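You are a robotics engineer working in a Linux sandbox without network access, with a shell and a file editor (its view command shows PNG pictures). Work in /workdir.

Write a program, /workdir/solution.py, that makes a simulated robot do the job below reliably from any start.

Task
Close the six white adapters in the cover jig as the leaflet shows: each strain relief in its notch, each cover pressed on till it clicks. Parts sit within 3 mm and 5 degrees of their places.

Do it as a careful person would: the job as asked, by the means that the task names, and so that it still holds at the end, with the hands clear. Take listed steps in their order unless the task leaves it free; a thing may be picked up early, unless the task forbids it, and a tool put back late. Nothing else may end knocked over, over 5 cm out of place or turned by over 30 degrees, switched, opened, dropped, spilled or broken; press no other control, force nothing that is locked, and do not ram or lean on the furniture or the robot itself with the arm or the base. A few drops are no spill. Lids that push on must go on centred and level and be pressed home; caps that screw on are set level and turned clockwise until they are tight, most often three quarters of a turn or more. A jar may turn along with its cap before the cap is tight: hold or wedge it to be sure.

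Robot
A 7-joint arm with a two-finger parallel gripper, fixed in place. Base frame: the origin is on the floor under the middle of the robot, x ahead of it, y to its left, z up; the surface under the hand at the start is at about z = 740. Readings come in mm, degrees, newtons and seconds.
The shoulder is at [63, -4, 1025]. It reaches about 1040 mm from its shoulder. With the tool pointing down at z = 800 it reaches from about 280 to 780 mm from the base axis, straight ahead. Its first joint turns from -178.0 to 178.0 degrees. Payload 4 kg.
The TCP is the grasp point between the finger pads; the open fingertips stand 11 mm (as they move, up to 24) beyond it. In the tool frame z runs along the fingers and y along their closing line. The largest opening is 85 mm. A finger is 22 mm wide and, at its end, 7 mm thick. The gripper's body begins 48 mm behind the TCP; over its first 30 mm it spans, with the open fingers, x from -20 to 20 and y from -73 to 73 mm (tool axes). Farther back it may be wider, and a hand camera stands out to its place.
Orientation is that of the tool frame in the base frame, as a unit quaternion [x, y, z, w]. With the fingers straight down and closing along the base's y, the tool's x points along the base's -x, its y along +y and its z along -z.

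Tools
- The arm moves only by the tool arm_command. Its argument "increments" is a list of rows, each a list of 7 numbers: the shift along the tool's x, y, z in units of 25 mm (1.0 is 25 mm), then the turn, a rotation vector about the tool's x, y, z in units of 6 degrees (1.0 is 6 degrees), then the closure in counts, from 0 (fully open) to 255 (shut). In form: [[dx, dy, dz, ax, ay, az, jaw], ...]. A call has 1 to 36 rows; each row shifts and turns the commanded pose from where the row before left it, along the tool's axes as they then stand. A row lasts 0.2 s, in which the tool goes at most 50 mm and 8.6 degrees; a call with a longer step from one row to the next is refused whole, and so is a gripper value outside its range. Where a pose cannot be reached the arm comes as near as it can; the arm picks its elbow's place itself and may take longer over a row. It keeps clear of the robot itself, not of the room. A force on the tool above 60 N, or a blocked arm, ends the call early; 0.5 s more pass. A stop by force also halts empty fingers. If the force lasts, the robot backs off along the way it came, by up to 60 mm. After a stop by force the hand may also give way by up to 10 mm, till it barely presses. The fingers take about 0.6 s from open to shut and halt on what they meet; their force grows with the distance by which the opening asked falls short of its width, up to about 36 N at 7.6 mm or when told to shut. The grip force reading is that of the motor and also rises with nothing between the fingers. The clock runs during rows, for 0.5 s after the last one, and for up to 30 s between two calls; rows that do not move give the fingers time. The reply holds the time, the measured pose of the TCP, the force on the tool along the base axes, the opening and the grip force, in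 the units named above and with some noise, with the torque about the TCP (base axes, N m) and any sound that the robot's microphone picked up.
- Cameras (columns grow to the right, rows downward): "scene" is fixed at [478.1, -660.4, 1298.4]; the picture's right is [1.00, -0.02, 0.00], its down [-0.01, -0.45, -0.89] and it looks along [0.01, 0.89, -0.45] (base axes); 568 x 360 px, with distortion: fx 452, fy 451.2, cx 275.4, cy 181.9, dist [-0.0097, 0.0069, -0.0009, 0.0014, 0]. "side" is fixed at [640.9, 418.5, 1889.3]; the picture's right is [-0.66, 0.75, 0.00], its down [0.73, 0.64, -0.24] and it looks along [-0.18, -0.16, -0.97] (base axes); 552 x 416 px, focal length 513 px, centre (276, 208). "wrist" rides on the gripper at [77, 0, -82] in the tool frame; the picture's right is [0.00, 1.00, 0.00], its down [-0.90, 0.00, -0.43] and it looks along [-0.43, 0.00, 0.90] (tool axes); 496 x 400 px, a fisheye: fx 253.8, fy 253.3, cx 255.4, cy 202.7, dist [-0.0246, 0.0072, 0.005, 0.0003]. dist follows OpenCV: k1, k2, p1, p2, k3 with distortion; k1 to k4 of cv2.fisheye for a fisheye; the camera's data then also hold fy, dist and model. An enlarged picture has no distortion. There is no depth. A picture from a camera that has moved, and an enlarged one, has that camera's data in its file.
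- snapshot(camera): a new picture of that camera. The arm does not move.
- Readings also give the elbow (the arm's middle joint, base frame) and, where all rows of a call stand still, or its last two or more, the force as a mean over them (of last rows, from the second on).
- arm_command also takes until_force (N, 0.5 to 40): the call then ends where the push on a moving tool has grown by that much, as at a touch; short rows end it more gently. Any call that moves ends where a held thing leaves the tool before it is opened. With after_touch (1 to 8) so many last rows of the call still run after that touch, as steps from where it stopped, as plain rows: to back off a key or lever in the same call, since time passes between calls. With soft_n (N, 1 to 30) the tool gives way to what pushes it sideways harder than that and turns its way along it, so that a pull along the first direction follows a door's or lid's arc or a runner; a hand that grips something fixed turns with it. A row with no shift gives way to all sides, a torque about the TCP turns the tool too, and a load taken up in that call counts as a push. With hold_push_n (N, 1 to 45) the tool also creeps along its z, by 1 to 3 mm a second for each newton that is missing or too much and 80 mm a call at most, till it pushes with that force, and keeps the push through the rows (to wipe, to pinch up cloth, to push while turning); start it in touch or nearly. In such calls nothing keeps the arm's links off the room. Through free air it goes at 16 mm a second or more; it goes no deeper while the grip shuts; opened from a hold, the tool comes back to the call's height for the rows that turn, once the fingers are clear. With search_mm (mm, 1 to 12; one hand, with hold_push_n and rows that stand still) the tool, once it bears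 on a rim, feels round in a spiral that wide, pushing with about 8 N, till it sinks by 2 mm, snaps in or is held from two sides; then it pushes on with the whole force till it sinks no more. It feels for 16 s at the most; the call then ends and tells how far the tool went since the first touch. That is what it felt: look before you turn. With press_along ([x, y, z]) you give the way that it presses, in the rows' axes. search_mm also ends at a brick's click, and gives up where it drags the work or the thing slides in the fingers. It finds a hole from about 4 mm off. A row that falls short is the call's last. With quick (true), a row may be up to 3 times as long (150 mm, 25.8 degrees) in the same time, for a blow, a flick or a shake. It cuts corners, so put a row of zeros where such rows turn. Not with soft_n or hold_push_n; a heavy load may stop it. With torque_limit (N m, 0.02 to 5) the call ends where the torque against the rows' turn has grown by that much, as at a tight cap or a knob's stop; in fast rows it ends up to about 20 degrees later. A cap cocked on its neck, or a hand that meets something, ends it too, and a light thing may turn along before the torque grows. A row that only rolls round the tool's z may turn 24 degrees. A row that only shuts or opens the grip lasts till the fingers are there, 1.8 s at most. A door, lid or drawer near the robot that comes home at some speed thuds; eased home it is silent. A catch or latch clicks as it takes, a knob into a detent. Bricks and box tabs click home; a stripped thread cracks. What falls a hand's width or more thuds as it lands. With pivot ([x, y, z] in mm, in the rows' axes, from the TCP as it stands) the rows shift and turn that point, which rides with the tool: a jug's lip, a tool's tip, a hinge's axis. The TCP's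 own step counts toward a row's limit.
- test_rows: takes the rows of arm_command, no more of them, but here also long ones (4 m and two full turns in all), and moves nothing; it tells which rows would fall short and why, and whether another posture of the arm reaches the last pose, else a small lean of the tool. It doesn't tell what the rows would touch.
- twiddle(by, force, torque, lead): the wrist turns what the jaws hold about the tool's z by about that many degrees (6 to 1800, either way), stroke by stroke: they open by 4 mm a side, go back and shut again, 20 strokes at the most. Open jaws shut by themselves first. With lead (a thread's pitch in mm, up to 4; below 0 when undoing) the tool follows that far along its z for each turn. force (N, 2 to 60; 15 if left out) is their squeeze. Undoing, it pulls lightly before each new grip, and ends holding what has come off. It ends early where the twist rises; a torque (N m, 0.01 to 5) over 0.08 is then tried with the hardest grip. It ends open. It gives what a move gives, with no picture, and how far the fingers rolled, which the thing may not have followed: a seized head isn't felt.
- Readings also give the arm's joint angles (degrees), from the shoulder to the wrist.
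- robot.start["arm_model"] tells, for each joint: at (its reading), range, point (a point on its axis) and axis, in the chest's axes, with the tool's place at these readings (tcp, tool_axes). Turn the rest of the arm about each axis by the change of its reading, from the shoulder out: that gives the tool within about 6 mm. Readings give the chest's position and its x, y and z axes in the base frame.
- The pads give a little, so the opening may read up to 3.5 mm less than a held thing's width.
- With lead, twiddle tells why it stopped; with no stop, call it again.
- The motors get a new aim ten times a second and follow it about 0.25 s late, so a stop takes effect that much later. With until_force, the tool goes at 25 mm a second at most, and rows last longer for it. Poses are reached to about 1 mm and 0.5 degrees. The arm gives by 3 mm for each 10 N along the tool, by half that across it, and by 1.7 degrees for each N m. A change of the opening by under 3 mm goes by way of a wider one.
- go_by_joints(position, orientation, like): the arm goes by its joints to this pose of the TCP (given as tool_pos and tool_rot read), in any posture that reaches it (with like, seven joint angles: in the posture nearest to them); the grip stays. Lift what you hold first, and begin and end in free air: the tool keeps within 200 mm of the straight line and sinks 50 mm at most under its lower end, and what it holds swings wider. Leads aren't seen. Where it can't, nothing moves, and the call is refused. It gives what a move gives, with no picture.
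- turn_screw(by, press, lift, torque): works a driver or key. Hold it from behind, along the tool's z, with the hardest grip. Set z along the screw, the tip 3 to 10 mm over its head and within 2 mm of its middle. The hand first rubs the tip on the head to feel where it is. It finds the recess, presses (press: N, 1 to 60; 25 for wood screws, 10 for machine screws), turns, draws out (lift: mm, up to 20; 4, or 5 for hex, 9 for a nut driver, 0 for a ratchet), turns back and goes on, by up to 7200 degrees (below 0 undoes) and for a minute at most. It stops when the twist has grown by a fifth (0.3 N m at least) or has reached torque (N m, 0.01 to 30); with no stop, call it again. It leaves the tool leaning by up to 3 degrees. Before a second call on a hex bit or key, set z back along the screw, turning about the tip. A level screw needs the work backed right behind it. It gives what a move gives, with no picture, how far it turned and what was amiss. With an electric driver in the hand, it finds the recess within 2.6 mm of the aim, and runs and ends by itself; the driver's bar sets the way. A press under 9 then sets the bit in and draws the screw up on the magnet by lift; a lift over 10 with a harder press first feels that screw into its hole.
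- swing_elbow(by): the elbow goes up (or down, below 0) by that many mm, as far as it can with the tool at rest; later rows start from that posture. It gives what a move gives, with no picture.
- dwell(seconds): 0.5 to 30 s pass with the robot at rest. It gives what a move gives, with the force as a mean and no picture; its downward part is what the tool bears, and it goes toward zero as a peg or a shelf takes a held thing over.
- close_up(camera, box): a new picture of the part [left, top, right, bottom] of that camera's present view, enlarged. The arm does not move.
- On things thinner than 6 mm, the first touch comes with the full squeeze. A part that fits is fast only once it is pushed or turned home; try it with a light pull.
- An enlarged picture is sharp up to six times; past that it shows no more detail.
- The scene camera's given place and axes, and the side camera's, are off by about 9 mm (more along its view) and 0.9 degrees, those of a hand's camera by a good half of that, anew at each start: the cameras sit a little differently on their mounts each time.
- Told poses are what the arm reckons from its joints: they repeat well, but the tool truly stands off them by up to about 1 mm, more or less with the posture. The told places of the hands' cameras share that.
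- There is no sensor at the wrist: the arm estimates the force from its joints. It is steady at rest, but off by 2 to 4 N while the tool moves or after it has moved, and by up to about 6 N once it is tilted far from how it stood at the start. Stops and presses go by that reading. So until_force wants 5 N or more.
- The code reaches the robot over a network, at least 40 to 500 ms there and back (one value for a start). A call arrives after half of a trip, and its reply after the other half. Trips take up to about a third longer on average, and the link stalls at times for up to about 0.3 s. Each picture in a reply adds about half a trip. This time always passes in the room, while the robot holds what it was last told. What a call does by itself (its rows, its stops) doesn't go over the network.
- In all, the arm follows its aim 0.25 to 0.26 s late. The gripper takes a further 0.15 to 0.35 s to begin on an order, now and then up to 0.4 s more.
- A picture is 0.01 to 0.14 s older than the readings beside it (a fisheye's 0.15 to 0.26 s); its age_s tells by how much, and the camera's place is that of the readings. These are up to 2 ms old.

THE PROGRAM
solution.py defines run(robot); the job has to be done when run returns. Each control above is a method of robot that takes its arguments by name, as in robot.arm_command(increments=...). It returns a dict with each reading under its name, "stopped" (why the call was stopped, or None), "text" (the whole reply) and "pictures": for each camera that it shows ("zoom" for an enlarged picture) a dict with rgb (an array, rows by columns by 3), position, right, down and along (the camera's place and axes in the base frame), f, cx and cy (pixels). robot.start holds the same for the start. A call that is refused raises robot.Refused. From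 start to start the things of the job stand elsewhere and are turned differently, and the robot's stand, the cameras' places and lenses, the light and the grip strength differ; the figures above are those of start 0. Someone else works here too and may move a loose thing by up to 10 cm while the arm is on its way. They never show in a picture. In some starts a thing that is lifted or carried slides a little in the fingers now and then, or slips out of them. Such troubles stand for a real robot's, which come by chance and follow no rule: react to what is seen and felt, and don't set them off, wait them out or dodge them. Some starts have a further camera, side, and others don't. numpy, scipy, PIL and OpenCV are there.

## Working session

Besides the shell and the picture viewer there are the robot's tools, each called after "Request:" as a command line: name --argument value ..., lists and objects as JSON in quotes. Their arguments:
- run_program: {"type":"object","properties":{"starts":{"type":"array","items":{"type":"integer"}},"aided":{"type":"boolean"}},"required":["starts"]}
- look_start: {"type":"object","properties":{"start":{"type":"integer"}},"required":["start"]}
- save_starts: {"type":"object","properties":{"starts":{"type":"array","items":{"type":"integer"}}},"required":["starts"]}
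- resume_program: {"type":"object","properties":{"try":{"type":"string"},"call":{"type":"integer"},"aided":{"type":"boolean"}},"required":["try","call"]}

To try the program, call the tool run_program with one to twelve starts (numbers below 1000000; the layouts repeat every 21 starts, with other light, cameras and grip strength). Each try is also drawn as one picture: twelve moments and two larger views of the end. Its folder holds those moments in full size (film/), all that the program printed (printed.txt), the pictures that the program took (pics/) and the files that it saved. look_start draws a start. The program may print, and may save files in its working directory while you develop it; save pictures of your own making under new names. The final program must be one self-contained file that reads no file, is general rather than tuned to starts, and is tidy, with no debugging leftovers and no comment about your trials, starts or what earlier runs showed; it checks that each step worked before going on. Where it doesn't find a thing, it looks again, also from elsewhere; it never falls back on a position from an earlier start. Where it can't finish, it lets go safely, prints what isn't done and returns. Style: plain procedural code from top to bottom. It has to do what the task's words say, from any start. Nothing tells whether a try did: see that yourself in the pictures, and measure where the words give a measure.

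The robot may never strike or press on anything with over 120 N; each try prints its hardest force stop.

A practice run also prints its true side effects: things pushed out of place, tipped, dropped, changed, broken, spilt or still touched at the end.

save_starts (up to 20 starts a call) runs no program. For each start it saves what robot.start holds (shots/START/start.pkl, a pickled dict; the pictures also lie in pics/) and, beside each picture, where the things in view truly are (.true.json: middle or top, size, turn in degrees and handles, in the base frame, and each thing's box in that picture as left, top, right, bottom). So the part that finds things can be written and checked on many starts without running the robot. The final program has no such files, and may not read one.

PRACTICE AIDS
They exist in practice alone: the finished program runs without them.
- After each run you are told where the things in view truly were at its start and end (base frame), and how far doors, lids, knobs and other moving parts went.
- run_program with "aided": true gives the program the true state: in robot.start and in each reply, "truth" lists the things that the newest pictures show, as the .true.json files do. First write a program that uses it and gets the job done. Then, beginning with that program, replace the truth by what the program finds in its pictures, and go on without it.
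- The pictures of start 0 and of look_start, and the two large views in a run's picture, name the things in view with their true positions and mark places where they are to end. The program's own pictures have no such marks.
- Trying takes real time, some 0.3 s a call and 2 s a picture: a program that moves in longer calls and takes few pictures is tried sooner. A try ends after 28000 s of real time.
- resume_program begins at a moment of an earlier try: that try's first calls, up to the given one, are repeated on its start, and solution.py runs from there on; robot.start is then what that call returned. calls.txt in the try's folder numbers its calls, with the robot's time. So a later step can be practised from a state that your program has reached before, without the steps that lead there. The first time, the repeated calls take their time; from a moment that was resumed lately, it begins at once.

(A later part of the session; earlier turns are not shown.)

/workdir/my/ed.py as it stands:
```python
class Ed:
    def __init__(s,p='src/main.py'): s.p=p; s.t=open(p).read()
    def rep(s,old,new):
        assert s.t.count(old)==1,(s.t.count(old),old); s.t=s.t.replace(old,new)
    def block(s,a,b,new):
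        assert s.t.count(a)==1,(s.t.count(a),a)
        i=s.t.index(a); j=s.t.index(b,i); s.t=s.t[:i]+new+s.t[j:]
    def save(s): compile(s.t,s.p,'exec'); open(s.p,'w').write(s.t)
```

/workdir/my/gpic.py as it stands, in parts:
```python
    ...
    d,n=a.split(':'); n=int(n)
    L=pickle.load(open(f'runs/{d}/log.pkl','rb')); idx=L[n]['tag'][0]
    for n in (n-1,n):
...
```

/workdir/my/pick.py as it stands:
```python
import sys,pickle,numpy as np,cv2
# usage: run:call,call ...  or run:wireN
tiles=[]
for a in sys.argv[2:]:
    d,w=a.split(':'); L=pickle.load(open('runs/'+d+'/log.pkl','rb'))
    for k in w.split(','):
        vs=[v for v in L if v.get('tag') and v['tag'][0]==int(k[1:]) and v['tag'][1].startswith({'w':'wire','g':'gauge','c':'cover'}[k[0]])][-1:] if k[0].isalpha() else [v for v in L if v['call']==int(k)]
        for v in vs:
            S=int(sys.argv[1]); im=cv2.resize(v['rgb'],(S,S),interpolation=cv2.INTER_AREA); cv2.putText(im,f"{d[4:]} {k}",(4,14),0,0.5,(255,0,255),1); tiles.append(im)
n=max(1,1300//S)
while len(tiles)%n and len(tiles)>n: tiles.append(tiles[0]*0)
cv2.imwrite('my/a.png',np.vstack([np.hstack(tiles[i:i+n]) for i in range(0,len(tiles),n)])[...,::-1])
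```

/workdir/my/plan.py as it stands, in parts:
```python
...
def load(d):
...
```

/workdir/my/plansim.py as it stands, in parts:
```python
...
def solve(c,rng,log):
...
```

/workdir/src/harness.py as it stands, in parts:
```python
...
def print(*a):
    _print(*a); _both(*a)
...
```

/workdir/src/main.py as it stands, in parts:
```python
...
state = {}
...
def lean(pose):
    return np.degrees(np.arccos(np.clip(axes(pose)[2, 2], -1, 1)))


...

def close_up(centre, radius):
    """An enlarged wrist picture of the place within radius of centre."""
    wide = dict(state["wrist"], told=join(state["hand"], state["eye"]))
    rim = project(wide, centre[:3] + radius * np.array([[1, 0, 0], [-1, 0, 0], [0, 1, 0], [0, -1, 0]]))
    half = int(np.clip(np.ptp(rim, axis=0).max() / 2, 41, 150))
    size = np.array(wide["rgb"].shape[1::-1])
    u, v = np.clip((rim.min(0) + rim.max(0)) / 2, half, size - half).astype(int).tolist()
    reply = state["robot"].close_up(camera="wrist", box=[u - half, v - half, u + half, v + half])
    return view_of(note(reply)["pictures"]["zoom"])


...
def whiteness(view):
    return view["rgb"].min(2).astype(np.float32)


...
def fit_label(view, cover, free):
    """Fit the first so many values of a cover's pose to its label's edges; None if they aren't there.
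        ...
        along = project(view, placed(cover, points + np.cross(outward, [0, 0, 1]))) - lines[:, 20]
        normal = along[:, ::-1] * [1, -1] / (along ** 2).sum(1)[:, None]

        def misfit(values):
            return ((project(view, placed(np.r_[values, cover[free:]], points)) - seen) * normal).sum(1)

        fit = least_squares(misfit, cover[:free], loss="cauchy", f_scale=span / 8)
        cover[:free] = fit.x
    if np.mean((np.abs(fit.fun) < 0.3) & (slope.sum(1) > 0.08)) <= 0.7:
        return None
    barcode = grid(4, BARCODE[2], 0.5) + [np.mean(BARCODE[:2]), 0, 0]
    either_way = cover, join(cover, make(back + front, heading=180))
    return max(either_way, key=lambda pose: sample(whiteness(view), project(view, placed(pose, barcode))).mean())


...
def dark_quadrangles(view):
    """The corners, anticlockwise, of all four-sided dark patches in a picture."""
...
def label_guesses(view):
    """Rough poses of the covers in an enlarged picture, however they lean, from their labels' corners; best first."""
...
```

```bash
cd /workdir; for d in runs/042_*; do echo "### $d"; grep -E '@ DROP|Setb|Not done|closed\.|^== (shift|nudge|turn)|left the|clicked|pop' $d/printed.txt | cut -c1-210; done
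```

```text
### runs/042_start42
@ DROP 2 call 202 from [-15. 187.  74.  16.   0.   0.] closed [0] -> ['[-16. 184.  44.] yaw 15 tilt 10']
Setback: test drop
== shift_cover ([-16.18 181.21 54.62 14.67 3.2 9.41], [0 0 5.02 0 -0 0], [-180 280 11 20 0 0]) t=361.4 call 215
== shift_cover ([146.41 306.74 7.71 63.85 -0 0], [-16.33 0 6.36 0 8 0], [80 340 11 60 0 0]) t=455.9 call 279
@ DROP 5 call 341 from [ -11. -223.   75.    1.    0.    0.] closed [0, 1, 2] -> []
Setback: test drop
== shift_cover ([-14.37 -221.5 45.96 1.17 5.17 -1.65], [15 0 5.02 0 -0 0], [-180 280 11 0 0 0]) t=574.4 call 356
== shift_cover ([132.28 -402.01 7.97 126.56 -0 0], [4.47 -0 7.9 180 28 0], [0 -340 11 100 0 0]) t=687.0 call 434
@ DROP 8 call 582 from [-44.  30.  76.  -0.   0.  -0.] closed [0, 1, 2, 4, 5] -> []
Setback: test drop
== shift_cover ([-59.29 9.87 41.55 -8.07 7.14 29.91], [-15 0 5.02 0 -0 0], [-60 340 11 0 0 0]) t=938.7 call 597
6 of 6 adapters are closed.
### runs/042_start44
== shift_cover ([172.37 307.7 10.73 -18.47 -0 0], [-22.08 0 6.74 0 48 0], [-40 340 11 340 0 0]) t=335.5 call 187
@ DROP 2 call 217 from [-26. 257.  76. -12.   0.  -0.] closed [0] -> ['[-11. 318.   0.] yaw 176 tilt 180']
Setback: test drop
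== nudge_cover ([115.62 427.03 10.51 -68.07 -0 0], [175.8 401.72 19.89 15 48 0 166.52 397.98 19.89 15 48 0 151.32 389.2]) t=415.2 call 235
== shift_cover ([53.61 420.85 10.36 -99.22 -0 0], [5.86 -0 7.66 180 38 0], [-120 400 11 260 0 0]) t=448.4 call 251
@ DROP 5 call 341 from [ -19. -277.   75.  -63.   -0.    0.] closed [0, 1, 5] -> ['[-11. 318.   0.] yaw 176 tilt 180']
Setback: test drop
== shift_cover ([-16.58 -278.02 37.46 -57.53 -23.32 19.41], [0 0 5.02 0 -0 0], [-140 -340 11 300 0 0]) t=622.5 call 354
== shift_cover ([179.5 -268.22 9.85 -167.74 -0 0], [33.57 -0 7.72 180 22 0], [20 -340 11 200 0 0]) t=714.3 call 410
Not done: adapter 3 still needs its cover fitted.
5 of 6 adapters are closed.
### runs/042_start45
@ DROP 2 call 201 from [-26. 260.  75.  70.   0.  -0.] closed [0] -> ['[-36. 257.  29.] yaw 71 tilt 38']
Setback: test drop
== shift_cover ([-40.18 262.48 37.22 59.18 -16.8 -34.66], [0 0 5.02 0 -0 0], [-160 320 11 60 0 0]) t=398.1 call 213
== shift_cover ([124.55 373.81 10.4 149.27 -0 0], [1.33 -0 6.36 180 8 0], [100 360 11 140 0 0]) t=496.0 call 268
   !! 294 ['stopped in row 7: the held thing left the tool; the commanded pose is now the measured one']
Setback: the hand did not get where it should (stopped in row 7: the held thing left the tool; the commanded pose is now the measured one)
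@ DROP 5 call 325 from [ 71. 270.  74. 100.  -0.  -0.] closed [0, 1] -> ['[ 74. 262.   9.] yaw 109 tilt 18']
Setback: test drop
== shift_cover ([76.19 263.45 18.87 108.5 -0.01 18.16], [13.67 2.75 6.12 1.4 7.88 -10.1], [-20 340 11 80 0 0]) t=625.7 call 338
== shift_cover ([205.19 -423.95 9.25 -42.61 -0 0], [-4.47 0 7.9 0 28 0], [80 -340 11 320 0 0]) t=803.4 call 422
   !! 448 ['stopped in row 9: the held thing left the tool; the commanded pose is now the measured one']
Setback: the hand did not get where it should (stopped in row 9: the held thing left the tool; the commanded pose is now the measured one)
6 of 6 adapters are closed.
### runs/042_start50
@ DROP 2 call 202 from [-11. 157.  75.  15.  -0.  -0.] closed [0] -> ['[-14. 152.  43.] yaw 12 tilt 5']
Setback: test drop
== shift_cover ([-14.66 152.56 53.25 11.36 1.09 5.16], [0 0 5.02 0 -0 0], [-180 300 11 20 0 0]) t=386.3 call 214
@ DROP 5 call 325 from [ -41. -262.   74.   26.   -0.   -0.] closed [0, 1, 2] -> []
Setback: test drop
== shift_cover ([-28.11 -264.47 29.84 9.74 6.56 37.29], [-1.33 0 6.36 0 8 0], [-180 300 11 0 0 0]) t=589.6 call 339
== shift_cover ([-8.63 -400.91 10.92 148.39 -0 0], [0 0 5.02 180 -0 0], [0 -400 11 180 0 0]) t=654.1 call 379
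== shift_cover ([190.51 -351.95 11 3.47 -0 0], [-4.47 0 7.9 0 28 0], [40 -360 11 0 0 0]) t=734.2 call 423
Setback: no cover can be taken as it lies
Setback: no cover can be taken as it lies
@ DROP 8 call 595 from [ -4. -43.  75.  -0.  -0.  -0.] closed [0, 1, 2, 4, 5] -> []
Setback: test drop
6 of 6 adapters are closed.
### runs/042_start51
@ DROP 2 call 202 from [ -5. 144.  76.   5.  -0.  -0.] closed [0] -> ['[ -6. 153.  28.] yaw -0 tilt 26']
Setback: test drop
Setback: adapter 2 was not found in its place
Setback: adapter 2 was not found in its place
Setback: adapter 2 was not found in its place
@ DROP 5 call 330 from [  -8. -243.   75.   31.    0.    0.] closed [0, 2, 5] -> ['[ -6. 153.  28.] yaw -0 tilt 26']
Setback: test drop
Setback: adapter 2 was not found in its place
Setback: adapter 2 was not found in its place
Setback: adapter 2 was not found in its place
== nudge_cover ([199.96 -397.89 10.82 55.97 -0 0], [213.96 -459.55 21.47 315 37 0 205.67 -453.95 21.47 315 37 0 194.15 -448.67]) t=535.6 call 374
== shift_cover ([166.69 -362.91 10.89 28.52 -0 0], [-5.19 0 7.86 0 33 0], [-100 -400 11 20 0 0]) t=568.9 call 391
Setback: adapter 2 was not found in its place
Setback: no cover can be taken as it lies
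Not done: adapter 2 still needs its strain relief and its cover fitted.
Not done: adapter 4 still needs its cover fitted.
4 of 6 adapters are closed.
### runs/042_start53
== shift_cover ([199.01 277.16 8.03 6.2 -6.59 -2.7], [-4.47 0 7.9 0 28 0], [140 300 11 0 0 0]) t=299.3 call 187
@ DROP 2 call 217 from [ 92. 243.  74.  -0.  -0.  -0.] closed [0] -> ['[ 93. 239.  24.] yaw -1 tilt 28']
Setback: test drop
== shift_cover ([180.64 396.65 9.77 -9.43 -0 0], [-4.47 0 7.9 0 28 0], [100 360 11 0 0 0]) t=367.2 call 232
@ DROP 5 call 324 from [  -4. -132.   74.   -0.   -0.   -0.] closed [0, 1, 5] -> ['[ 94. 233.  22.] yaw 7 tilt 26']
Setback: test drop
== shift_cover ([96.91 233.95 32.72 6.66 -30.53 -0.8], [-3.57 0 7.72 0 22 0], [140 300 11 0 0 0]) t=718.1 call 475
6 of 6 adapters are closed.
### runs/042_start57
@ DROP 2 call 222 from [-20. 213.  74.  21.  -0.   0.] closed [0] -> ['[-20. 214.  46.] yaw 20 tilt 0']
Setback: test drop
== shift_cover ([-18.6 213.06 56.16 20.31 0.13 0.04], [0 0 5.02 0 -0 0], [-180 300 11 20 0 0]) t=352.3 call 236
@ DROP 5 call 348 from [ -65. -270.   75.  -17.    0.    0.] closed [0, 1, 2] -> []
Setback: test drop
== shift_cover ([-62.52 -274.4 22.45 -15.03 -0.09 28.06], [0 0 10.52 0 -0 0], [-180 300 11 340 0 0]) t=514.4 call 364
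== shift_cover ([142.95 -363.22 10.58 111.58 -0 0], [1.33 -0 6.36 180 8 0], [120 -340 11 100 0 0]) t=599.2 call 430
@ DROP 8 call 558 from [-84. 113.  75.  -9.  -0.   0.] closed [0, 1, 2, 4, 5] -> []
Setback: test drop
== shift_cover ([-89.89 107.71 35.57 -15.06 16.62 24.84], [15 0 5.02 0 -0 0], [-60 340 11 340 0 0]) t=778.9 call 574
6 of 6 adapters are closed.
### runs/042_start59
@ DROP 2 call 200 from [-33. 231.  75. -53.   0.  -0.] closed [0] -> ['[-49. 256.  27.] yaw -60 tilt 32']
Setback: test drop
== shift_cover ([-51.16 260.09 35.32 -60.44 32.01 0], [0 0 5.02 0 -0 0], [40 340 11 300 0 0]) t=394.6 call 211
@ DROP 5 call 321 from [ -33. -251.   74.   24.    0.   -0.] closed [0, 1, 2] -> []
Setback: test drop
== shift_cover ([-16.57 -269.67 29.91 12.14 7.59 34.08], [-1.33 0 6.36 0 8 0], [160 280 11 20 0 0]) t=605.6 call 335
== shift_cover ([56.38 -388.12 10.85 86.45 -0 0], [15 0 5.02 0 -0 0], [40 -380 11 80 0 0]) t=673.2 call 376
== shift_cover ([184.69 -380.45 11.25 156.17 -0 0], [3.57 -0 7.72 180 22 0], [80 -340 11 180 0 0]) t=757.2 call 422
@ DROP 8 call 552 from [ -2. 137.  74.  11.   0.  -0.] closed [0, 1, 2, 4, 5] -> []
Setback: test drop
== shift_cover ([-1.45 136.72 56.45 11.56 -0.07 -0.08], [0 0 5.02 0 -0 0], [0 340 11 20 0 0]) t=997.6 call 567
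6 of 6 adapters are closed.
```

```bash
cd /workdir; grep -nE 'covers_round_jig|@ DROP|Setb' runs/042_start51/printed.txt | cut -c1-330; echo; grep -nE 'covers_round_jig|@ DROP|Setb' runs/042_start53/printed.txt | cut -c1-330; echo; grep -nE -B12 -A3 'no cover can' runs/042_start50/printed.txt | cut -c1-230 | head -60; python3 my/pick.py 320 042_start51:202,205,207,330,333,334 042_start53:217,220
```

```text
104:@ DROP 2 call 202 from [ -5. 144.  76.   5.  -0.  -0.] closed [0] -> ['[ -6. 153.  28.] yaw -0 tilt 26']
105:Setback: test drop
112:covers_round_jig () -> ([108.46 351.21 10.3 8.07 0 -0.17], [-3.89 214.51 36.39 0.1 0.49 -0.58], [-11.32 -366.24 11.06 64.22 -0.06 0.08])
115:Setback: adapter 2 was not found in its place
123:Setback: adapter 2 was not found in its place
125:Setback: adapter 2 was not found in its place
178:@ DROP 5 call 330 from [  -8. -243.   75.   31.    0.    0.] closed [0, 2, 5] -> ['[ -6. 153.  28.] yaw -0 tilt 26']
179:Setback: test drop
186:covers_round_jig () -> ([-4.9 -215.08 37.14 -0.39 -0.05 -0.06], [-4.17 43 37.04 -0.16 -0.22 0.07], [-3.84 214.58 37.13 0.15 0.17 -0.86])
189:Setback: adapter 2 was not found in its place
191:Setback: adapter 2 was not found in its place
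193:Setback: adapter 2 was not found in its place
249:covers_round_jig () -> ([-4.93 -215.23 37 -0.39 0.02 -0.22], [-4.19 -129.45 37.3 0.08 0.3 0.02], [-4.37 43.05 37.22 -0.09 0.34 0.28], [-3.86 214.39 37.35 0.08 -0.36 -0.42])
270:covers_round_jig () -> ([-4.93 -215.09 37.3 -0.36 0.04 -0.08], [-4.18 -129.4 37.66 -0.04 -0.07 0], [-4.65 43.01 37.09 -0.11 0.58 -0.33], [-4.17 214.13 37.22 0.09 0.51 -0.05])
273:Setback: adapter 2 was not found in its place
290:covers_round_jig () -> ([-4.88 -214.91 37.67 -0.59 -0.4 0.07], [-4.21 -129.34 37.68 0.04 0.07 0.23], [-4.22 43.28 37.42 -0.14 -0.4 0.68], [-3.98 214.46 36.89 0.13 0.07 -0])
297:covers_round_jig () -> ([-4 214.29 37.28 0.12 0.5 0.33], [-4.35 43.12 36.82 -0.15 0.57 -0.3], [-5.03 -214.98 37.4 -0.48 -0.12 0.04], [-4.24 -129.49 37.21 0.05 0.14 0.01])
316:covers_round_jig () -> ([-4.93 -215.34 36.39 -0.41 -0.05 -0.3], [-4.16 -129.39 36.98 -0.04 0.02 -0.01], [-4.07 43.06 36.99 -0.17 0.1 -0.46], [-3.12 228.35 11.3 1.38 -2.32 13.89])
319:Setback: no cover can be taken as it lies
325:covers_round_jig () -> ([-3.9 214.48 37.14 0.17 -0.19 -0.17], [-4.16 43.01 37.08 -0.07 0.29 0.11], [-4.98 -214.87 37.58 -0.58 -0.33 0.05], [-4.34 -129.39 37.42 0.07 0.23 -0.03])
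334:covers_round_jig () -> ([-5.26 -214.72 37.68 -0.32 0.04 0.2], [-4.43 -129.38 37.13 0.06 0.2 -0.11], [-4.21 43.07 37.15 -0.17 0.07 0.56], [-3.75 214.47 37.03 0.12 0.07 0.15])
341:covers_round_jig () -> ([-3.81 214.46 36.97 0.12 0.14 0.76], [-4.55 43.27 37.58 -0.23 -0.72 0.43], [-5.1 -215.11 37.55 -0.7 -0.57 -0.01], [-4.36 -129.63 37.04 0.03 -0.07 -0.1])

113:@ DROP 2 call 217 from [ 92. 243.  74.  -0.  -0.  -0.] closed [0] -> ['[ 93. 239.  24.] yaw -1 tilt 28']
114:Setback: test drop
116:covers_round_jig () -> ()
178:@ DROP 5 call 324 from [  -4. -132.   74.   -0.   -0.   -0.] closed [0, 1, 5] -> ['[ 94. 233.  22.] yaw 7 tilt 26']
179:Setback: test drop
185:covers_round_jig () -> ([-4.74 -218.11 36.21 -0.17 0.39 -0.18], [-4.09 -131.48 37.44 -0.79 0.06 -0.12], [-3.57 125.55 36.52 -0.11 -0.01 0.05], [-2.66 226.4 8.31 -1.41 2.6 41.35])
239:covers_round_jig () -> ([-4.51 -218.14 36.02 -0.14 0.61 -0.03], [-3.15 -131.53 36.57 -0.64 -0 -0.17], [-4.01 40.04 36.23 -0.21 0.06 -0.13], [-4.06 125.52 36.63 -0.43 0.1 -0.17])
260:covers_round_jig () -> ([-4.68 -218.37 36.04 -0.08 0.52 1.05], [-3.82 40.2 36.4 -0.17 -0.09 -0.2], [-4.04 125.77 36.44 -0.52 -0.27 -0.36], [-3.39 211.95 36.44 0.14 -0.24 -0.26], [96.91 233.95 32.72 6.66 -30.53 -0.8])
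275:covers_round_jig () -> ([140.78 301.18 10.37 -0.03 -0.14 -0.5], [-3.51 212.42 35.73 -0.2 0.34 0.16], [-4.25 125.7 36.82 -0.58 0.1 -0.38], [-3.95 39.99 36.4 -0.26 0 -0.18], [-4.17 -234.12 9.17 -1.01 -1.54 -14.08], [-3.29 -131.57 36.52 -0.66 0.01 -0.1])

261-== survey (-1) t=804.0 call 460
262-measure_cover ([65.76 -630.21 39 96 -0 0]) -> None
263-survey (-1) -> ()
264-== survey (0) t=810.0 call 465
265-measure_cover ([-3.69 -216.86 34.71 -0.04 -0.16 -0.55]) -> [-4.08 -215.77 37.15 0.03 0.22 0.22]
266-measure_cover ([-3.13 -129.45 37.55 0.1 0.06 1]) -> [-3.26 -129.76 37.39 -0.34 -0.55 0.28]
267-measure_cover ([-0.04 49.89 21.91 2.59 -6.08 9.22]) -> [-4.21 53.48 13.84 -0.11 -1.38 16.38]
268-measure_cover ([-3.77 128.24 37.69 -0.26 -0.73 -1.29]) -> [-3.81 128.22 36.44 -0.04 -0.1 0.32]
269-measure_cover ([-3.1 214.37 37.4 -0.19 -0.47 -0.24]) -> [-3.57 214.08 37.4 -0.19 -0.03 -0.16]
270-covers_round_jig () -> ([-4.08 -215.77 37.15 0.03 0.22 0.22], [-3.26 -129.76 37.39 -0.34 -0.55 0.28], [-4.21 53.48 13.84 -0.11 -1.38 16.38], [-3.81 128.22 36.44 -0.04 -0.1 0.32], [-3.57 214.08 37.4 -0.19 -0.03 -0.16])
271-survey (0) -> ([-4.21 53.48 13.84 -0.11 -1.38 16.38])
272-plan_nudge  -> None
273:Setback: no cover can be taken as it lies
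274-== survey (0) t=830.6 call 479
275-measure_cover ([-4.39 128.47 37.49 -0.24 -0.55 0.71]) -> [-4.29 128.17 37.12 -0.21 -0.45 0.09]
276-measure_cover ([-3.89 214.53 36.64 -0.51 0.99 -0.78]) -> [-4.12 214.22 37.03 -0.1 0.07 0.28]
--
280-covers_round_jig () -> ([-4.29 128.17 37.12 -0.21 -0.45 0.09], [-4.12 214.22 37.03 -0.1 0.07 0.28], [-4.82 42.23 37.09 -0.68 -0 0.32], [-4.15 -215.82 36.7 0 0.15 0], [-3.34 -129.61 37.23 -0.18 0.07 0.34])
281-survey (0) -> ()
282-== survey (0) t=843.9 call 492
283-measure_cover ([0.73 -215.6 39.84 -0.21 -18.06 -0.27]) -> None
284-measure_cover ([-3.65 -217.21 34.49 -0.23 0 -0.67]) -> [-4.17 -215.63 37.46 -0.08 0.05 0.27]
285-measure_cover ([-3.43 -129.79 36.9 0.03 0.91 0.5]) -> [-3.32 -129.84 36.96 -0.17 0.36 0.08]
286-measure_cover ([-4.43 42.12 34.17 -0.66 2.31 -2.39]) -> [-4.76 42.34 36.92 -0.72 -0.01 -0.13]
287-measure_cover ([-4.13 128.03 37.73 -0.28 1.42 -1.26]) -> [-4.07 128.01 37.52 0 -0.14 -0.49]
288-measure_cover ([1.17 224.49 18.89 2.46 -4.57 9.02]) -> [-3.38 228.03 12.55 0.18 -0.61 12.58]
289-covers_round_jig () -> ([-4.17 -215.63 37.46 -0.08 0.05 0.27], [-3.32 -129.84 36.96 -0.17 0.36 0.08], [-4.76 42.34 36.92 -0.72 -0.01 -0.13], [-4.07 128.01 37.52 0 -0.14 -0.49], [-3.38 228.03 12.55 0.18 -0.61 12.58])
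290-survey (0) -> ([-3.38 228.03 12.55 0.18 -0.61 12.58])
291-plan_nudge  -> None
292:Setback: no cover can be taken as it lies
293-== survey (0) t=864.5 call 507
294-measure_cover ([-4.21 128.19 36.77 -0.02 0.48 0.36]) -> [-4.05 127.82 36.42 -0.06 -0.13 -0.11]
295-measure_cover ([-3.46 214.53 40.13 -0.24 -6.29 -0.16]) -> [-3.74 214.1 36.64 -0.18 -0.28 -0.06]
```

View /workdir/my/a.png

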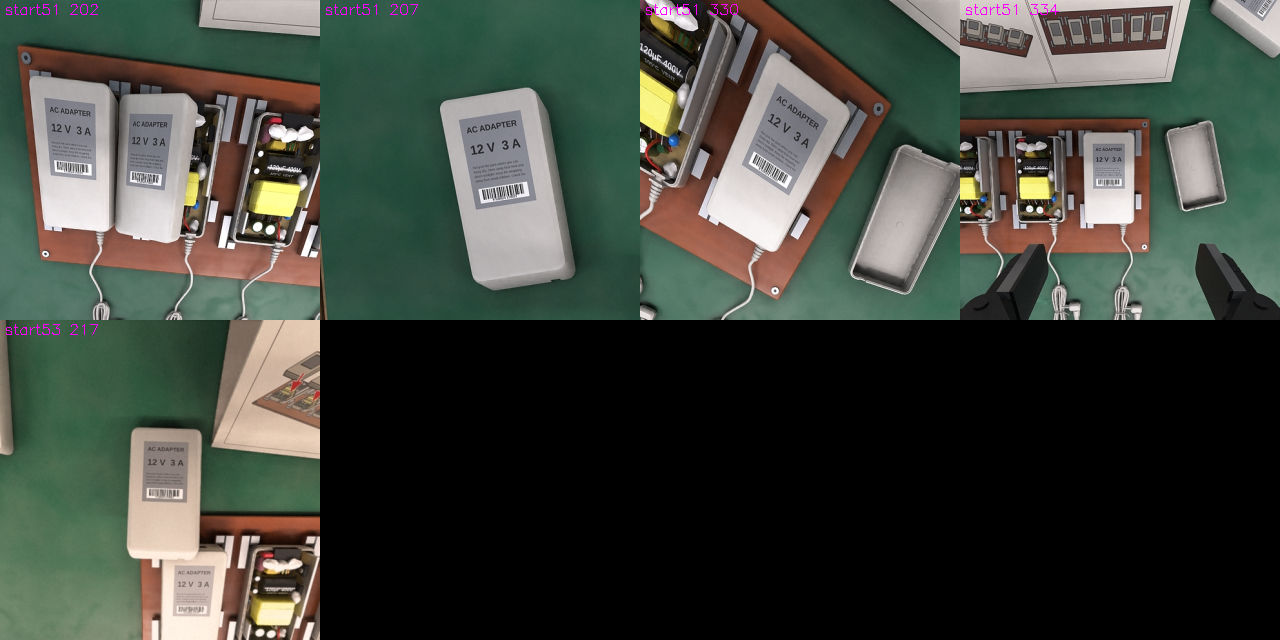

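```bash
cd /workdir; cat > my/strdbg.py <<'E'
import pickle,cv2,numpy as np,sys
sys.path.insert(0,'src')
import main as m
from main import *
np.set_printoptions(precision=1,suppress=True,linewidth=200)
tiles=[]
for a in sys.argv[1:]:
    d,r=a.split(':'); lo,hi=map(int,r.split('-'))
    for v in pickle.load(open(f'runs/{d}/log.pkl','rb')):
        if lo<=v['call']<=hi and v['who'][-2:]==['covers_round_jig','close_up']:
            state.update(jig=v['jig'],mount=v['mount'],adapters=v['adapters'])
            im=v['rgb'].copy()
            for q in dark_quadrangles(v): cv2.polylines(im,[q.astype(np.int32)],True,(255,0,255),1)
            cv2.putText(im,f"{d[-2:]} {v['call']}",(4,14),0,0.5,(255,0,255),1); tiles.append(im)
            print(d,v['call'])
            for g in label_guesses(v)[:6]: print('   ',g,fit_label(v,g,6))
n=3
while len(tiles)%n: tiles.append(tiles[0]*0)
cv2.imwrite('my/a.png',np.vstack([np.hstack(tiles[i:i+n]) for i in range(0,len(tiles),n)])[...,::-1])
E
python3 my/strdbg.py 042_start51:203-212 042_start53:218-223
```

```text
042_start51 206
    [112.9 355.6   1.5   7.5   0.9  -0.7] [108.2 351.2  11.3   8.3  -0.6  -0.3]
    [110.7 353.6   6.    7.8   0.5  -0.5] [108.6 351.7  10.2   8.3  -0.2  -0.2]
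    [ -3.2 214.5  35.5   0.7  -2.1   3.6] [ -3.9 215.1  38.1  -0.3  -1.6  -6.3]
    [108.4 351.6  10.8   8.   -0.2  -0.5] [108.5 351.6  10.4   8.2  -0.3  -0.4]
    [ -3.4 214.6  31.1   1.8  15.5 -10.5] [ -3.9 215.1  38.   -0.3  -1.5  -6.1]
    [106.5 349.8  14.7   8.1  -0.5  -0.1] [108.5 351.5  10.6   8.3  -0.4  -0.4]
042_start51 212
    [ 13.  239.1  -9.3  14.3 -21.4  26.7] None
    [  41.2  243.5  -15.  -144.    43.1  -39.8] None
    [  2.7 223.   20.7 -15.5  29.9   5.9] None
    [ 24.7 231.5   4.2  36.  -43.1  39.8] None
    [  2.2 213.7  35.9  12.3 -16.7  57.9] None
    [ 142.5  -43.5   49.6 -114.9   13.1  -40.3] None
042_start53 221
    [107.4 239.5  18.8  -1.5 -33.6   6.9] None
042_start53 223
    [ 24.5 226.9   7.4  34.8 -43.1  39.2] None
```

View /workdir/my/a.png

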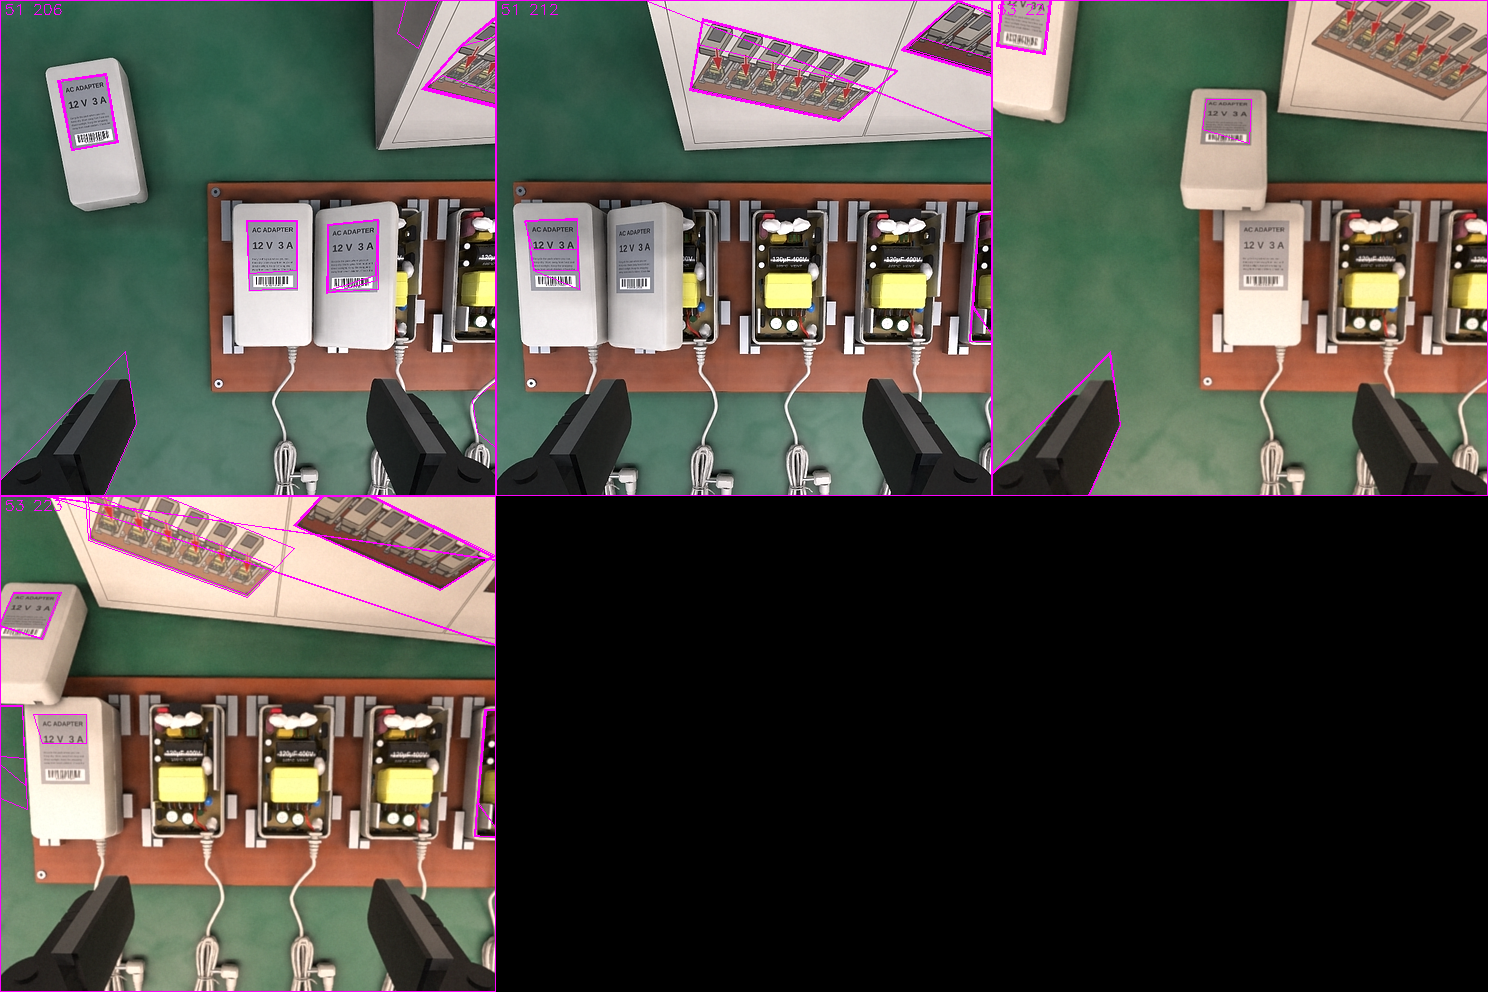

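```bash
cd /workdir; cat > /tmp/e.py <<'E'
import sys; sys.path.insert(0,'my')
from ed import Ed
e=Ed()
e.block('def dark_quadrangles(view):','def label_guesses(view):','''def dark_patches(view):
    """For each dark patch in a picture, the corners of the parallelogram that is most like it, anticlockwise."""
    image = cv2.GaussianBlur(whiteness(view), (0, 0), 1.0)
    for level in range(50, 250, 8):
        for contour in cv2.findContours((image < level).astype(np.uint8), cv2.RETR_LIST, cv2.CHAIN_APPROX_NONE)[0]:
            moments = cv2.moments(cv2.convexHull(contour))
            area = moments["m00"]
            if 800 < area < min(20000, -1.4 * cv2.contourArea(contour, oriented=True)):
                centre = np.array([moments["m10"], moments["m01"]]) / area
                spread = np.array([[moments["mu20"], moments["mu11"]], [moments["mu11"], moments["mu02"]]])
                stretch = np.linalg.cholesky(6 * spread / area)
                square = [1, 1j] @ np.linalg.solve(stretch, (contour[:, 0] - centre).T)
                angles = np.angle((square ** 4).sum()) / 4 - np.arange(4) * np.pi / 2
                yield centre + np.c_[np.cos(angles), np.sin(angles)] @ stretch.T


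''')
e.rep("dark_quadrangles(view), range(4)","dark_patches(view), range(4)")
e.save()
E
python3 /tmp/e.py; sed -i 's/dark_quadrangles/dark_patches/' my/strdbg.py; time python3 my/strdbg.py 042_start51:203-212 042_start53:218-223
cat > my/edgestat.py <<'E'
import pickle,cv2,numpy as np,sys,re,glob,inspect
sys.path.insert(0,'src')
import main as m
from main import *
np.set_printoptions(precision=2,suppress=True,linewidth=200)
src=inspect.getsource(m.fit_label); src=src[:src.index("    if np.mean((np.abs(fit.fun)")] if "    if np.mean((np.abs(fit.fun)" in src else src[:src.index("    fitting =")]
exec(src+"    g=(np.abs(fit.fun) < 0.3) & (slope.sum(1) > 0.08)\n    return cover,np.array([p.mean() for p in np.split(g,[20,40,55])])\n",m.__dict__)
for d in sorted(glob.glob(sys.argv[1])):
    L=[v for v in pickle.load(open(d+'/log.pkl','rb')) if 'measure_cover' in v['who'][-2:]]
    R=re.findall(r'^measure_cover .* -> (.*)$',open(d+'/printed.txt').read(),re.M)
    assert len(L)==len(R),(len(L),len(R)); n=0
    for v,r in zip(L,R):
        if r=='None': continue
        p=np.array(r.strip('[]').split(),float); state.update(jig=v['jig'],mount=v['mount'])
        c,e=m.fit_label(v,p,4 if lean(p)<0.02 else 6); n+=1
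        if e.min()<0.6: print(d[-11:],v['call'],v['who'][-3],p,e)
    print(d,n)
E
python3 my/edgestat.py 'runs/042_*' ; python3 my/edgestat.py 'runs/033_*'
```

```text
042_start51 206
    [113.3 356.    0.9   7.7   0.6  -1. ] [108.4 351.4  10.8   8.2  -0.5  -0.3]
    [110.9 353.7   5.8   7.9   0.3  -0.7] [108.3 351.4  10.8   8.3  -0.4  -0.3]
    [ -2.8 214.7  33.8   0.1  -1.2   3.2] [ -3.9 215.1  38.   -0.3  -1.5  -6. ]
    [109.2 352.2   9.5   8.   -0.1  -0.3] [108.7 351.7  10.    8.3  -0.1  -0.2]
    [ -3.  214.8  30.    1.1  15.   -9.9] [ -3.9 215.1  38.   -0.3  -1.6  -5.9]
    [ -2.  214.3  29.8   2.4  -0.9 -10.5] [ -3.9 215.1  37.9  -0.3  -1.5  -5.8]
042_start51 212
    [ 14.1 240.6 -11.6  14.1 -22.   23.9] None
    [  4.5 223.7  16.4   7.2 -12.2  51.1] None
    [  4.4 229.1   7.8 -13.6  24.4   9.1] None
    [ 26.5 236.9  -5.8  33.5 -43.9  37. ] None
    [ 145.7  -46.2   44.3 -115.2   13.4  -40.6] None
    [ 148.5  -48.1   42.1 -116.1   14.6  -35.2] None
042_start53 221
    [ 99.8 239.7  27.2  -2.4 -28.5  -1.3] [ 97.8 239.8  31.1  -1.9 -28.4  -0.3]
    [110.6 238.2  11.4   0.5 -32.5   7.9] None
042_start53 223
    [ 26.8 233.9  -5.   31.7 -44.1  36.6] None
    [-63.  215.4  27.9 147.2 -52.7 -37.9] None
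runs/042_start42 100
runs/042_start44 93
runs/042_start45 87
042_start50 472 measure_cover [-4.21 53.48 13.84 -0.11 -1.38 16.38] [1.   1.   1.   0.33]
042_start50 504 measure_cover [ -3.38 228.03  12.55   0.18  -0.61  12.58] [1.   1.   1.   0.33]
runs/042_start50 105
042_start51 561 measure_cover [ -3.12 228.35  11.3    1.38  -2.32  13.89] [1.   1.   1.   0.27]
runs/042_start51 79
042_start53 187 measure_cover [199.01 277.16   8.03   6.2   -6.59  -2.7 ] [1.  1.  1.  0.4]
042_start53 336 measure_cover [ -2.66 226.4    8.31  -1.41   2.6   41.35] [1.   1.   1.   0.13]
042_start53 475 measure_cover [ 96.91 233.95  32.72   6.66 -30.53  -0.8 ] [1.   0.85 1.   0.47]
042_start53 498 measure_cover [  -4.17 -234.12    9.17   -1.01   -1.54  -14.08] [1.   1.   1.   0.33]
runs/042_start53 72
runs/042_start57 100
runs/042_start59 94
runs/033_start21 55
runs/033_start22 50
runs/033_start25 54
runs/033_start26 58
runs/033_start27 57
runs/033_start28 56
runs/033_start31 59
033_start33 250 measure_cover [184.88 283.73   6.19 144.37   5.81  -2.37] [1.   0.9  0.47 1.  ]
runs/033_start33 58
033_start34 527 measure_cover [  58.73 -378.88    6.42  179.     11.19    1.81] [1.   0.7  0.47 1.  ]
runs/033_start34 62
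runs/033_start35 62
runs/033_start37 61
runs/033_start40 65
real	0m3.395s
user	0m3.201s
sys	0m0.325s
```

View /workdir/my/a.png

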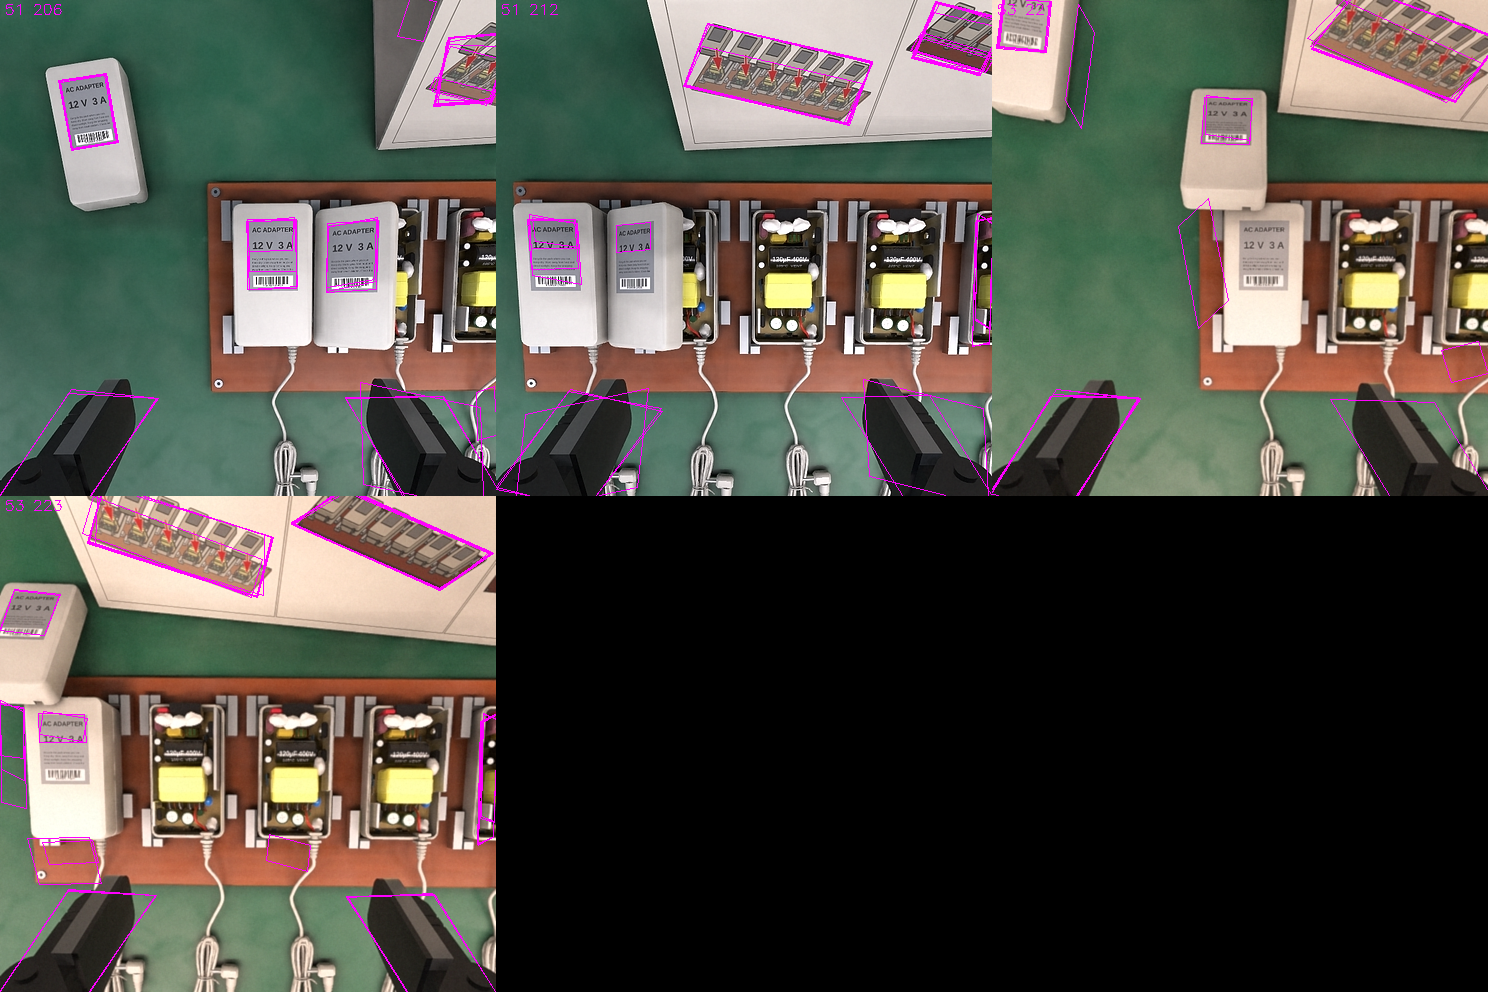

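```bash
cd /workdir; python3 - <<'E'
import pickle,cv2,numpy as np
T=[]
for d,c,box in (('042_start53',221,(200,180,360,370)),('042_start51',212,(0,180,200,370))):
    v=[v for v in pickle.load(open(f'runs/{d}/log.pkl','rb')) if v['call']==c][0]
    im=cv2.GaussianBlur(v['rgb'].min(2).astype(np.float32),(0,0),1.0)[box[1]:box[3],box[0]:box[0]+160]
    print(im[70,::5].round()); print(im[::5,72].round())
    T.append(np.hstack([im.astype(np.uint8)]+[((im<l)*255).astype(np.uint8) for l in range(130,202,8)]))
cv2.imwrite('my/a.png',np.vstack(T))
E
```

```text
[ 56.  54.  49.  47.  44.  39.  47. 202. 208. 203. 162. 159. 158. 161.
 161. 163. 159. 161. 161. 163. 201. 196. 152.  29.  32.  35.  28.  24.
  56. 137.  43.  98.]
[151. 154. 163. 147. 126. 123. 134. 149. 145. 136. 111. 151. 153. 157.
 161. 161. 153. 145. 153. 190. 141. 186. 199. 221. 224. 226. 226. 229.
 231. 234. 232. 234. 237. 152.  66.  67.  68.  70.]
[ 51.  48.  47.  48. 178. 206. 206. 152. 149. 145. 145. 145. 144. 143.
 140. 140. 139. 188. 188. 189. 117.  85.  46. 123. 132.  84. 104.  87.
 130.  97. 118. 126.]
[ 28.  41.  35.  33.  29. 168. 166. 163. 135. 118.  91. 121. 126.  88.
 140. 145. 138. 129. 139. 186. 161. 236. 174. 214. 220. 227. 233. 235.
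 236. 238. 237. 236. 238. 211.  67.  68.  70.  72.]
```

View /workdir/my/a.png

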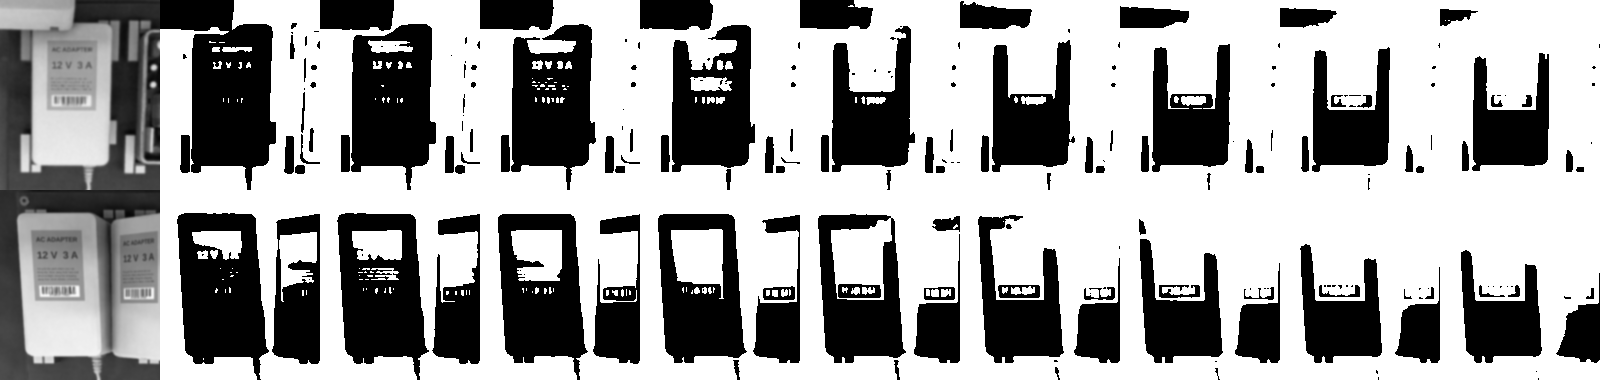

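```bash
cd /workdir; cat > /tmp/e.py <<'E'
import sys; sys.path.insert(0,'my')
from ed import Ed
e=Ed()
e.rep('''    """For each dark patch in a picture, the corners of the parallelogram that is most like it, anticlockwise."""
    image = cv2.GaussianBlur(whiteness(view), (0, 0), 1.0)
    for level in range(50, 250, 8):
        for contour in cv2.findContours((image < level).astype(np.uint8), cv2.RETR_LIST, cv2.CHAIN_APPROX_NONE)[0]:
''','''    """For each patch darker than its surroundings, the corners of the parallelogram most like it, anticlockwise."""
    image = np.log(whiteness(view) + 15)
    darkness = cv2.GaussianBlur(image, (0, 0), 3.5) - cv2.GaussianBlur(image, (0, 0), 1.0)
    for level in (0.008, 0.016, 0.028):
        for contour in cv2.findContours((darkness > level).astype(np.uint8), cv2.RETR_LIST, cv2.CHAIN_APPROX_NONE)[0]:
''')
e.rep('''            if 800 < area < min(20000, -1.4 * cv2.contourArea(contour, oriented=True)):
''','''            if 800 < area < 20000 and cv2.contourArea(contour, oriented=True) < 0:
''')
e.rep('''    if np.mean((np.abs(fit.fun) < 0.3) & (slope.sum(1) > 0.08)) <= 0.7:
        return None
''','''    fitting = (np.abs(fit.fun) < 0.3) & (slope.sum(1) > 0.08)
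    if fitting.mean() <= 0.7 or free == 6 and min(edge.mean() for edge in np.split(fitting, [20, 40, 55])) < 0.55:
        return None
''')
e.save()
E
python3 /tmp/e.py;  time python3 my/strdbg.py 042_start51:203-212 042_start53:218-223
```

```text
042_start51 206
    [ -3.4 214.6  31.6   0.3   3.3  -6.5] [ -3.9 215.1  38.   -0.3  -1.7  -6.2]
    [ -3.8 214.9  34.5  -0.    1.8  -0.5] [ -3.9 215.1  38.   -0.3  -1.6  -5.9]
    [ -3.8 214.9  34.3   0.    1.9  -1.2] [ -3.9 215.1  38.   -0.3  -1.5  -6.2]
    [108.7 351.6   9.9   8.8  -0.3  -0.6] [108.7 351.6  10.1   8.4  -0.2  -0.1]
    [ -3.5 214.4  29.9   0.7  10.3  -0.2] [ -3.9 215.1  38.   -0.3  -1.5  -6. ]
    [108.5 351.5  10.3   8.2  -0.2   0.4] [108.7 351.7  10.1   8.3  -0.2  -0.2]
042_start51 212
    [ -3.2 216.4  34.5   0.3  -0.3   0.3] [ -3.7 214.6  37.9   0.1   0.2  -0.4]
    [ -3.2 216.4  34.5   0.2  -0.4   0.6] [ -3.7 214.6  37.9   0.2   0.   -0.4]
    [ -3.2 216.4  34.5   0.3  -0.4   0.8] [ -3.7 214.6  37.8   0.    0.3  -0.6]
    [ -3.4 216.8  31.8  -5.8  10.8  57.3] None
    [ -3.4 216.9  31.8  -5.9  10.9  57. ] None
    [ -3.4 216.9  31.8  -6.   11.   56.8] None
042_start53 221
    [ 97.4 239.7  30.7  -1.5 -28.6  -0.1] None
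    [ 96.6 239.8  32.5  -1.4 -28.8   0.4] [ 97.8 239.8  31.3  -1.9 -28.5  -0.5]
    [ -2.8 211.5  34.6  -0.    2.8   3.7] [ -2.8 211.8  36.2   0.   -2.4  -1.2]
    [ -2.9 211.9  35.   -0.2   1.9  -4.2] [ -2.7 211.8  35.7   0.1  -2.1  -1.4]
    [ -3.  211.8  32.6   0.6  12.3  -4.5] [ -2.7 211.8  35.8   0.1  -2.   -1.2]
    [ -2.9 211.7  32.6   0.7  11.4 -12.5] [ -2.8 211.8  35.8   0.1  -1.9  -1.2]
042_start53 223
    [ -3.5 213.5  33.8   0.1  -0.1  -0.2] [ -3.3 212.8  35.2   0.4  -0.8   0.4]
    [ -3.5 212.7  35.3   0.7  -1.5   0.1] [ -3.3 212.8  35.2   0.4  -0.8   0.4]
    [ -3.7 213.9  31.2  -5.7  10.7  56.9] None
    [ -3.7 213.3  32.1  -6.6  11.9  56.8] None
    [ -5.9 238.1 -13.4 -27.9  41.8  40.4] None
    [ -5.5 229.    3.7  22.3 -34.7  33.7] None
real	0m3.660s
user	0m3.560s
sys	0m0.233s
```

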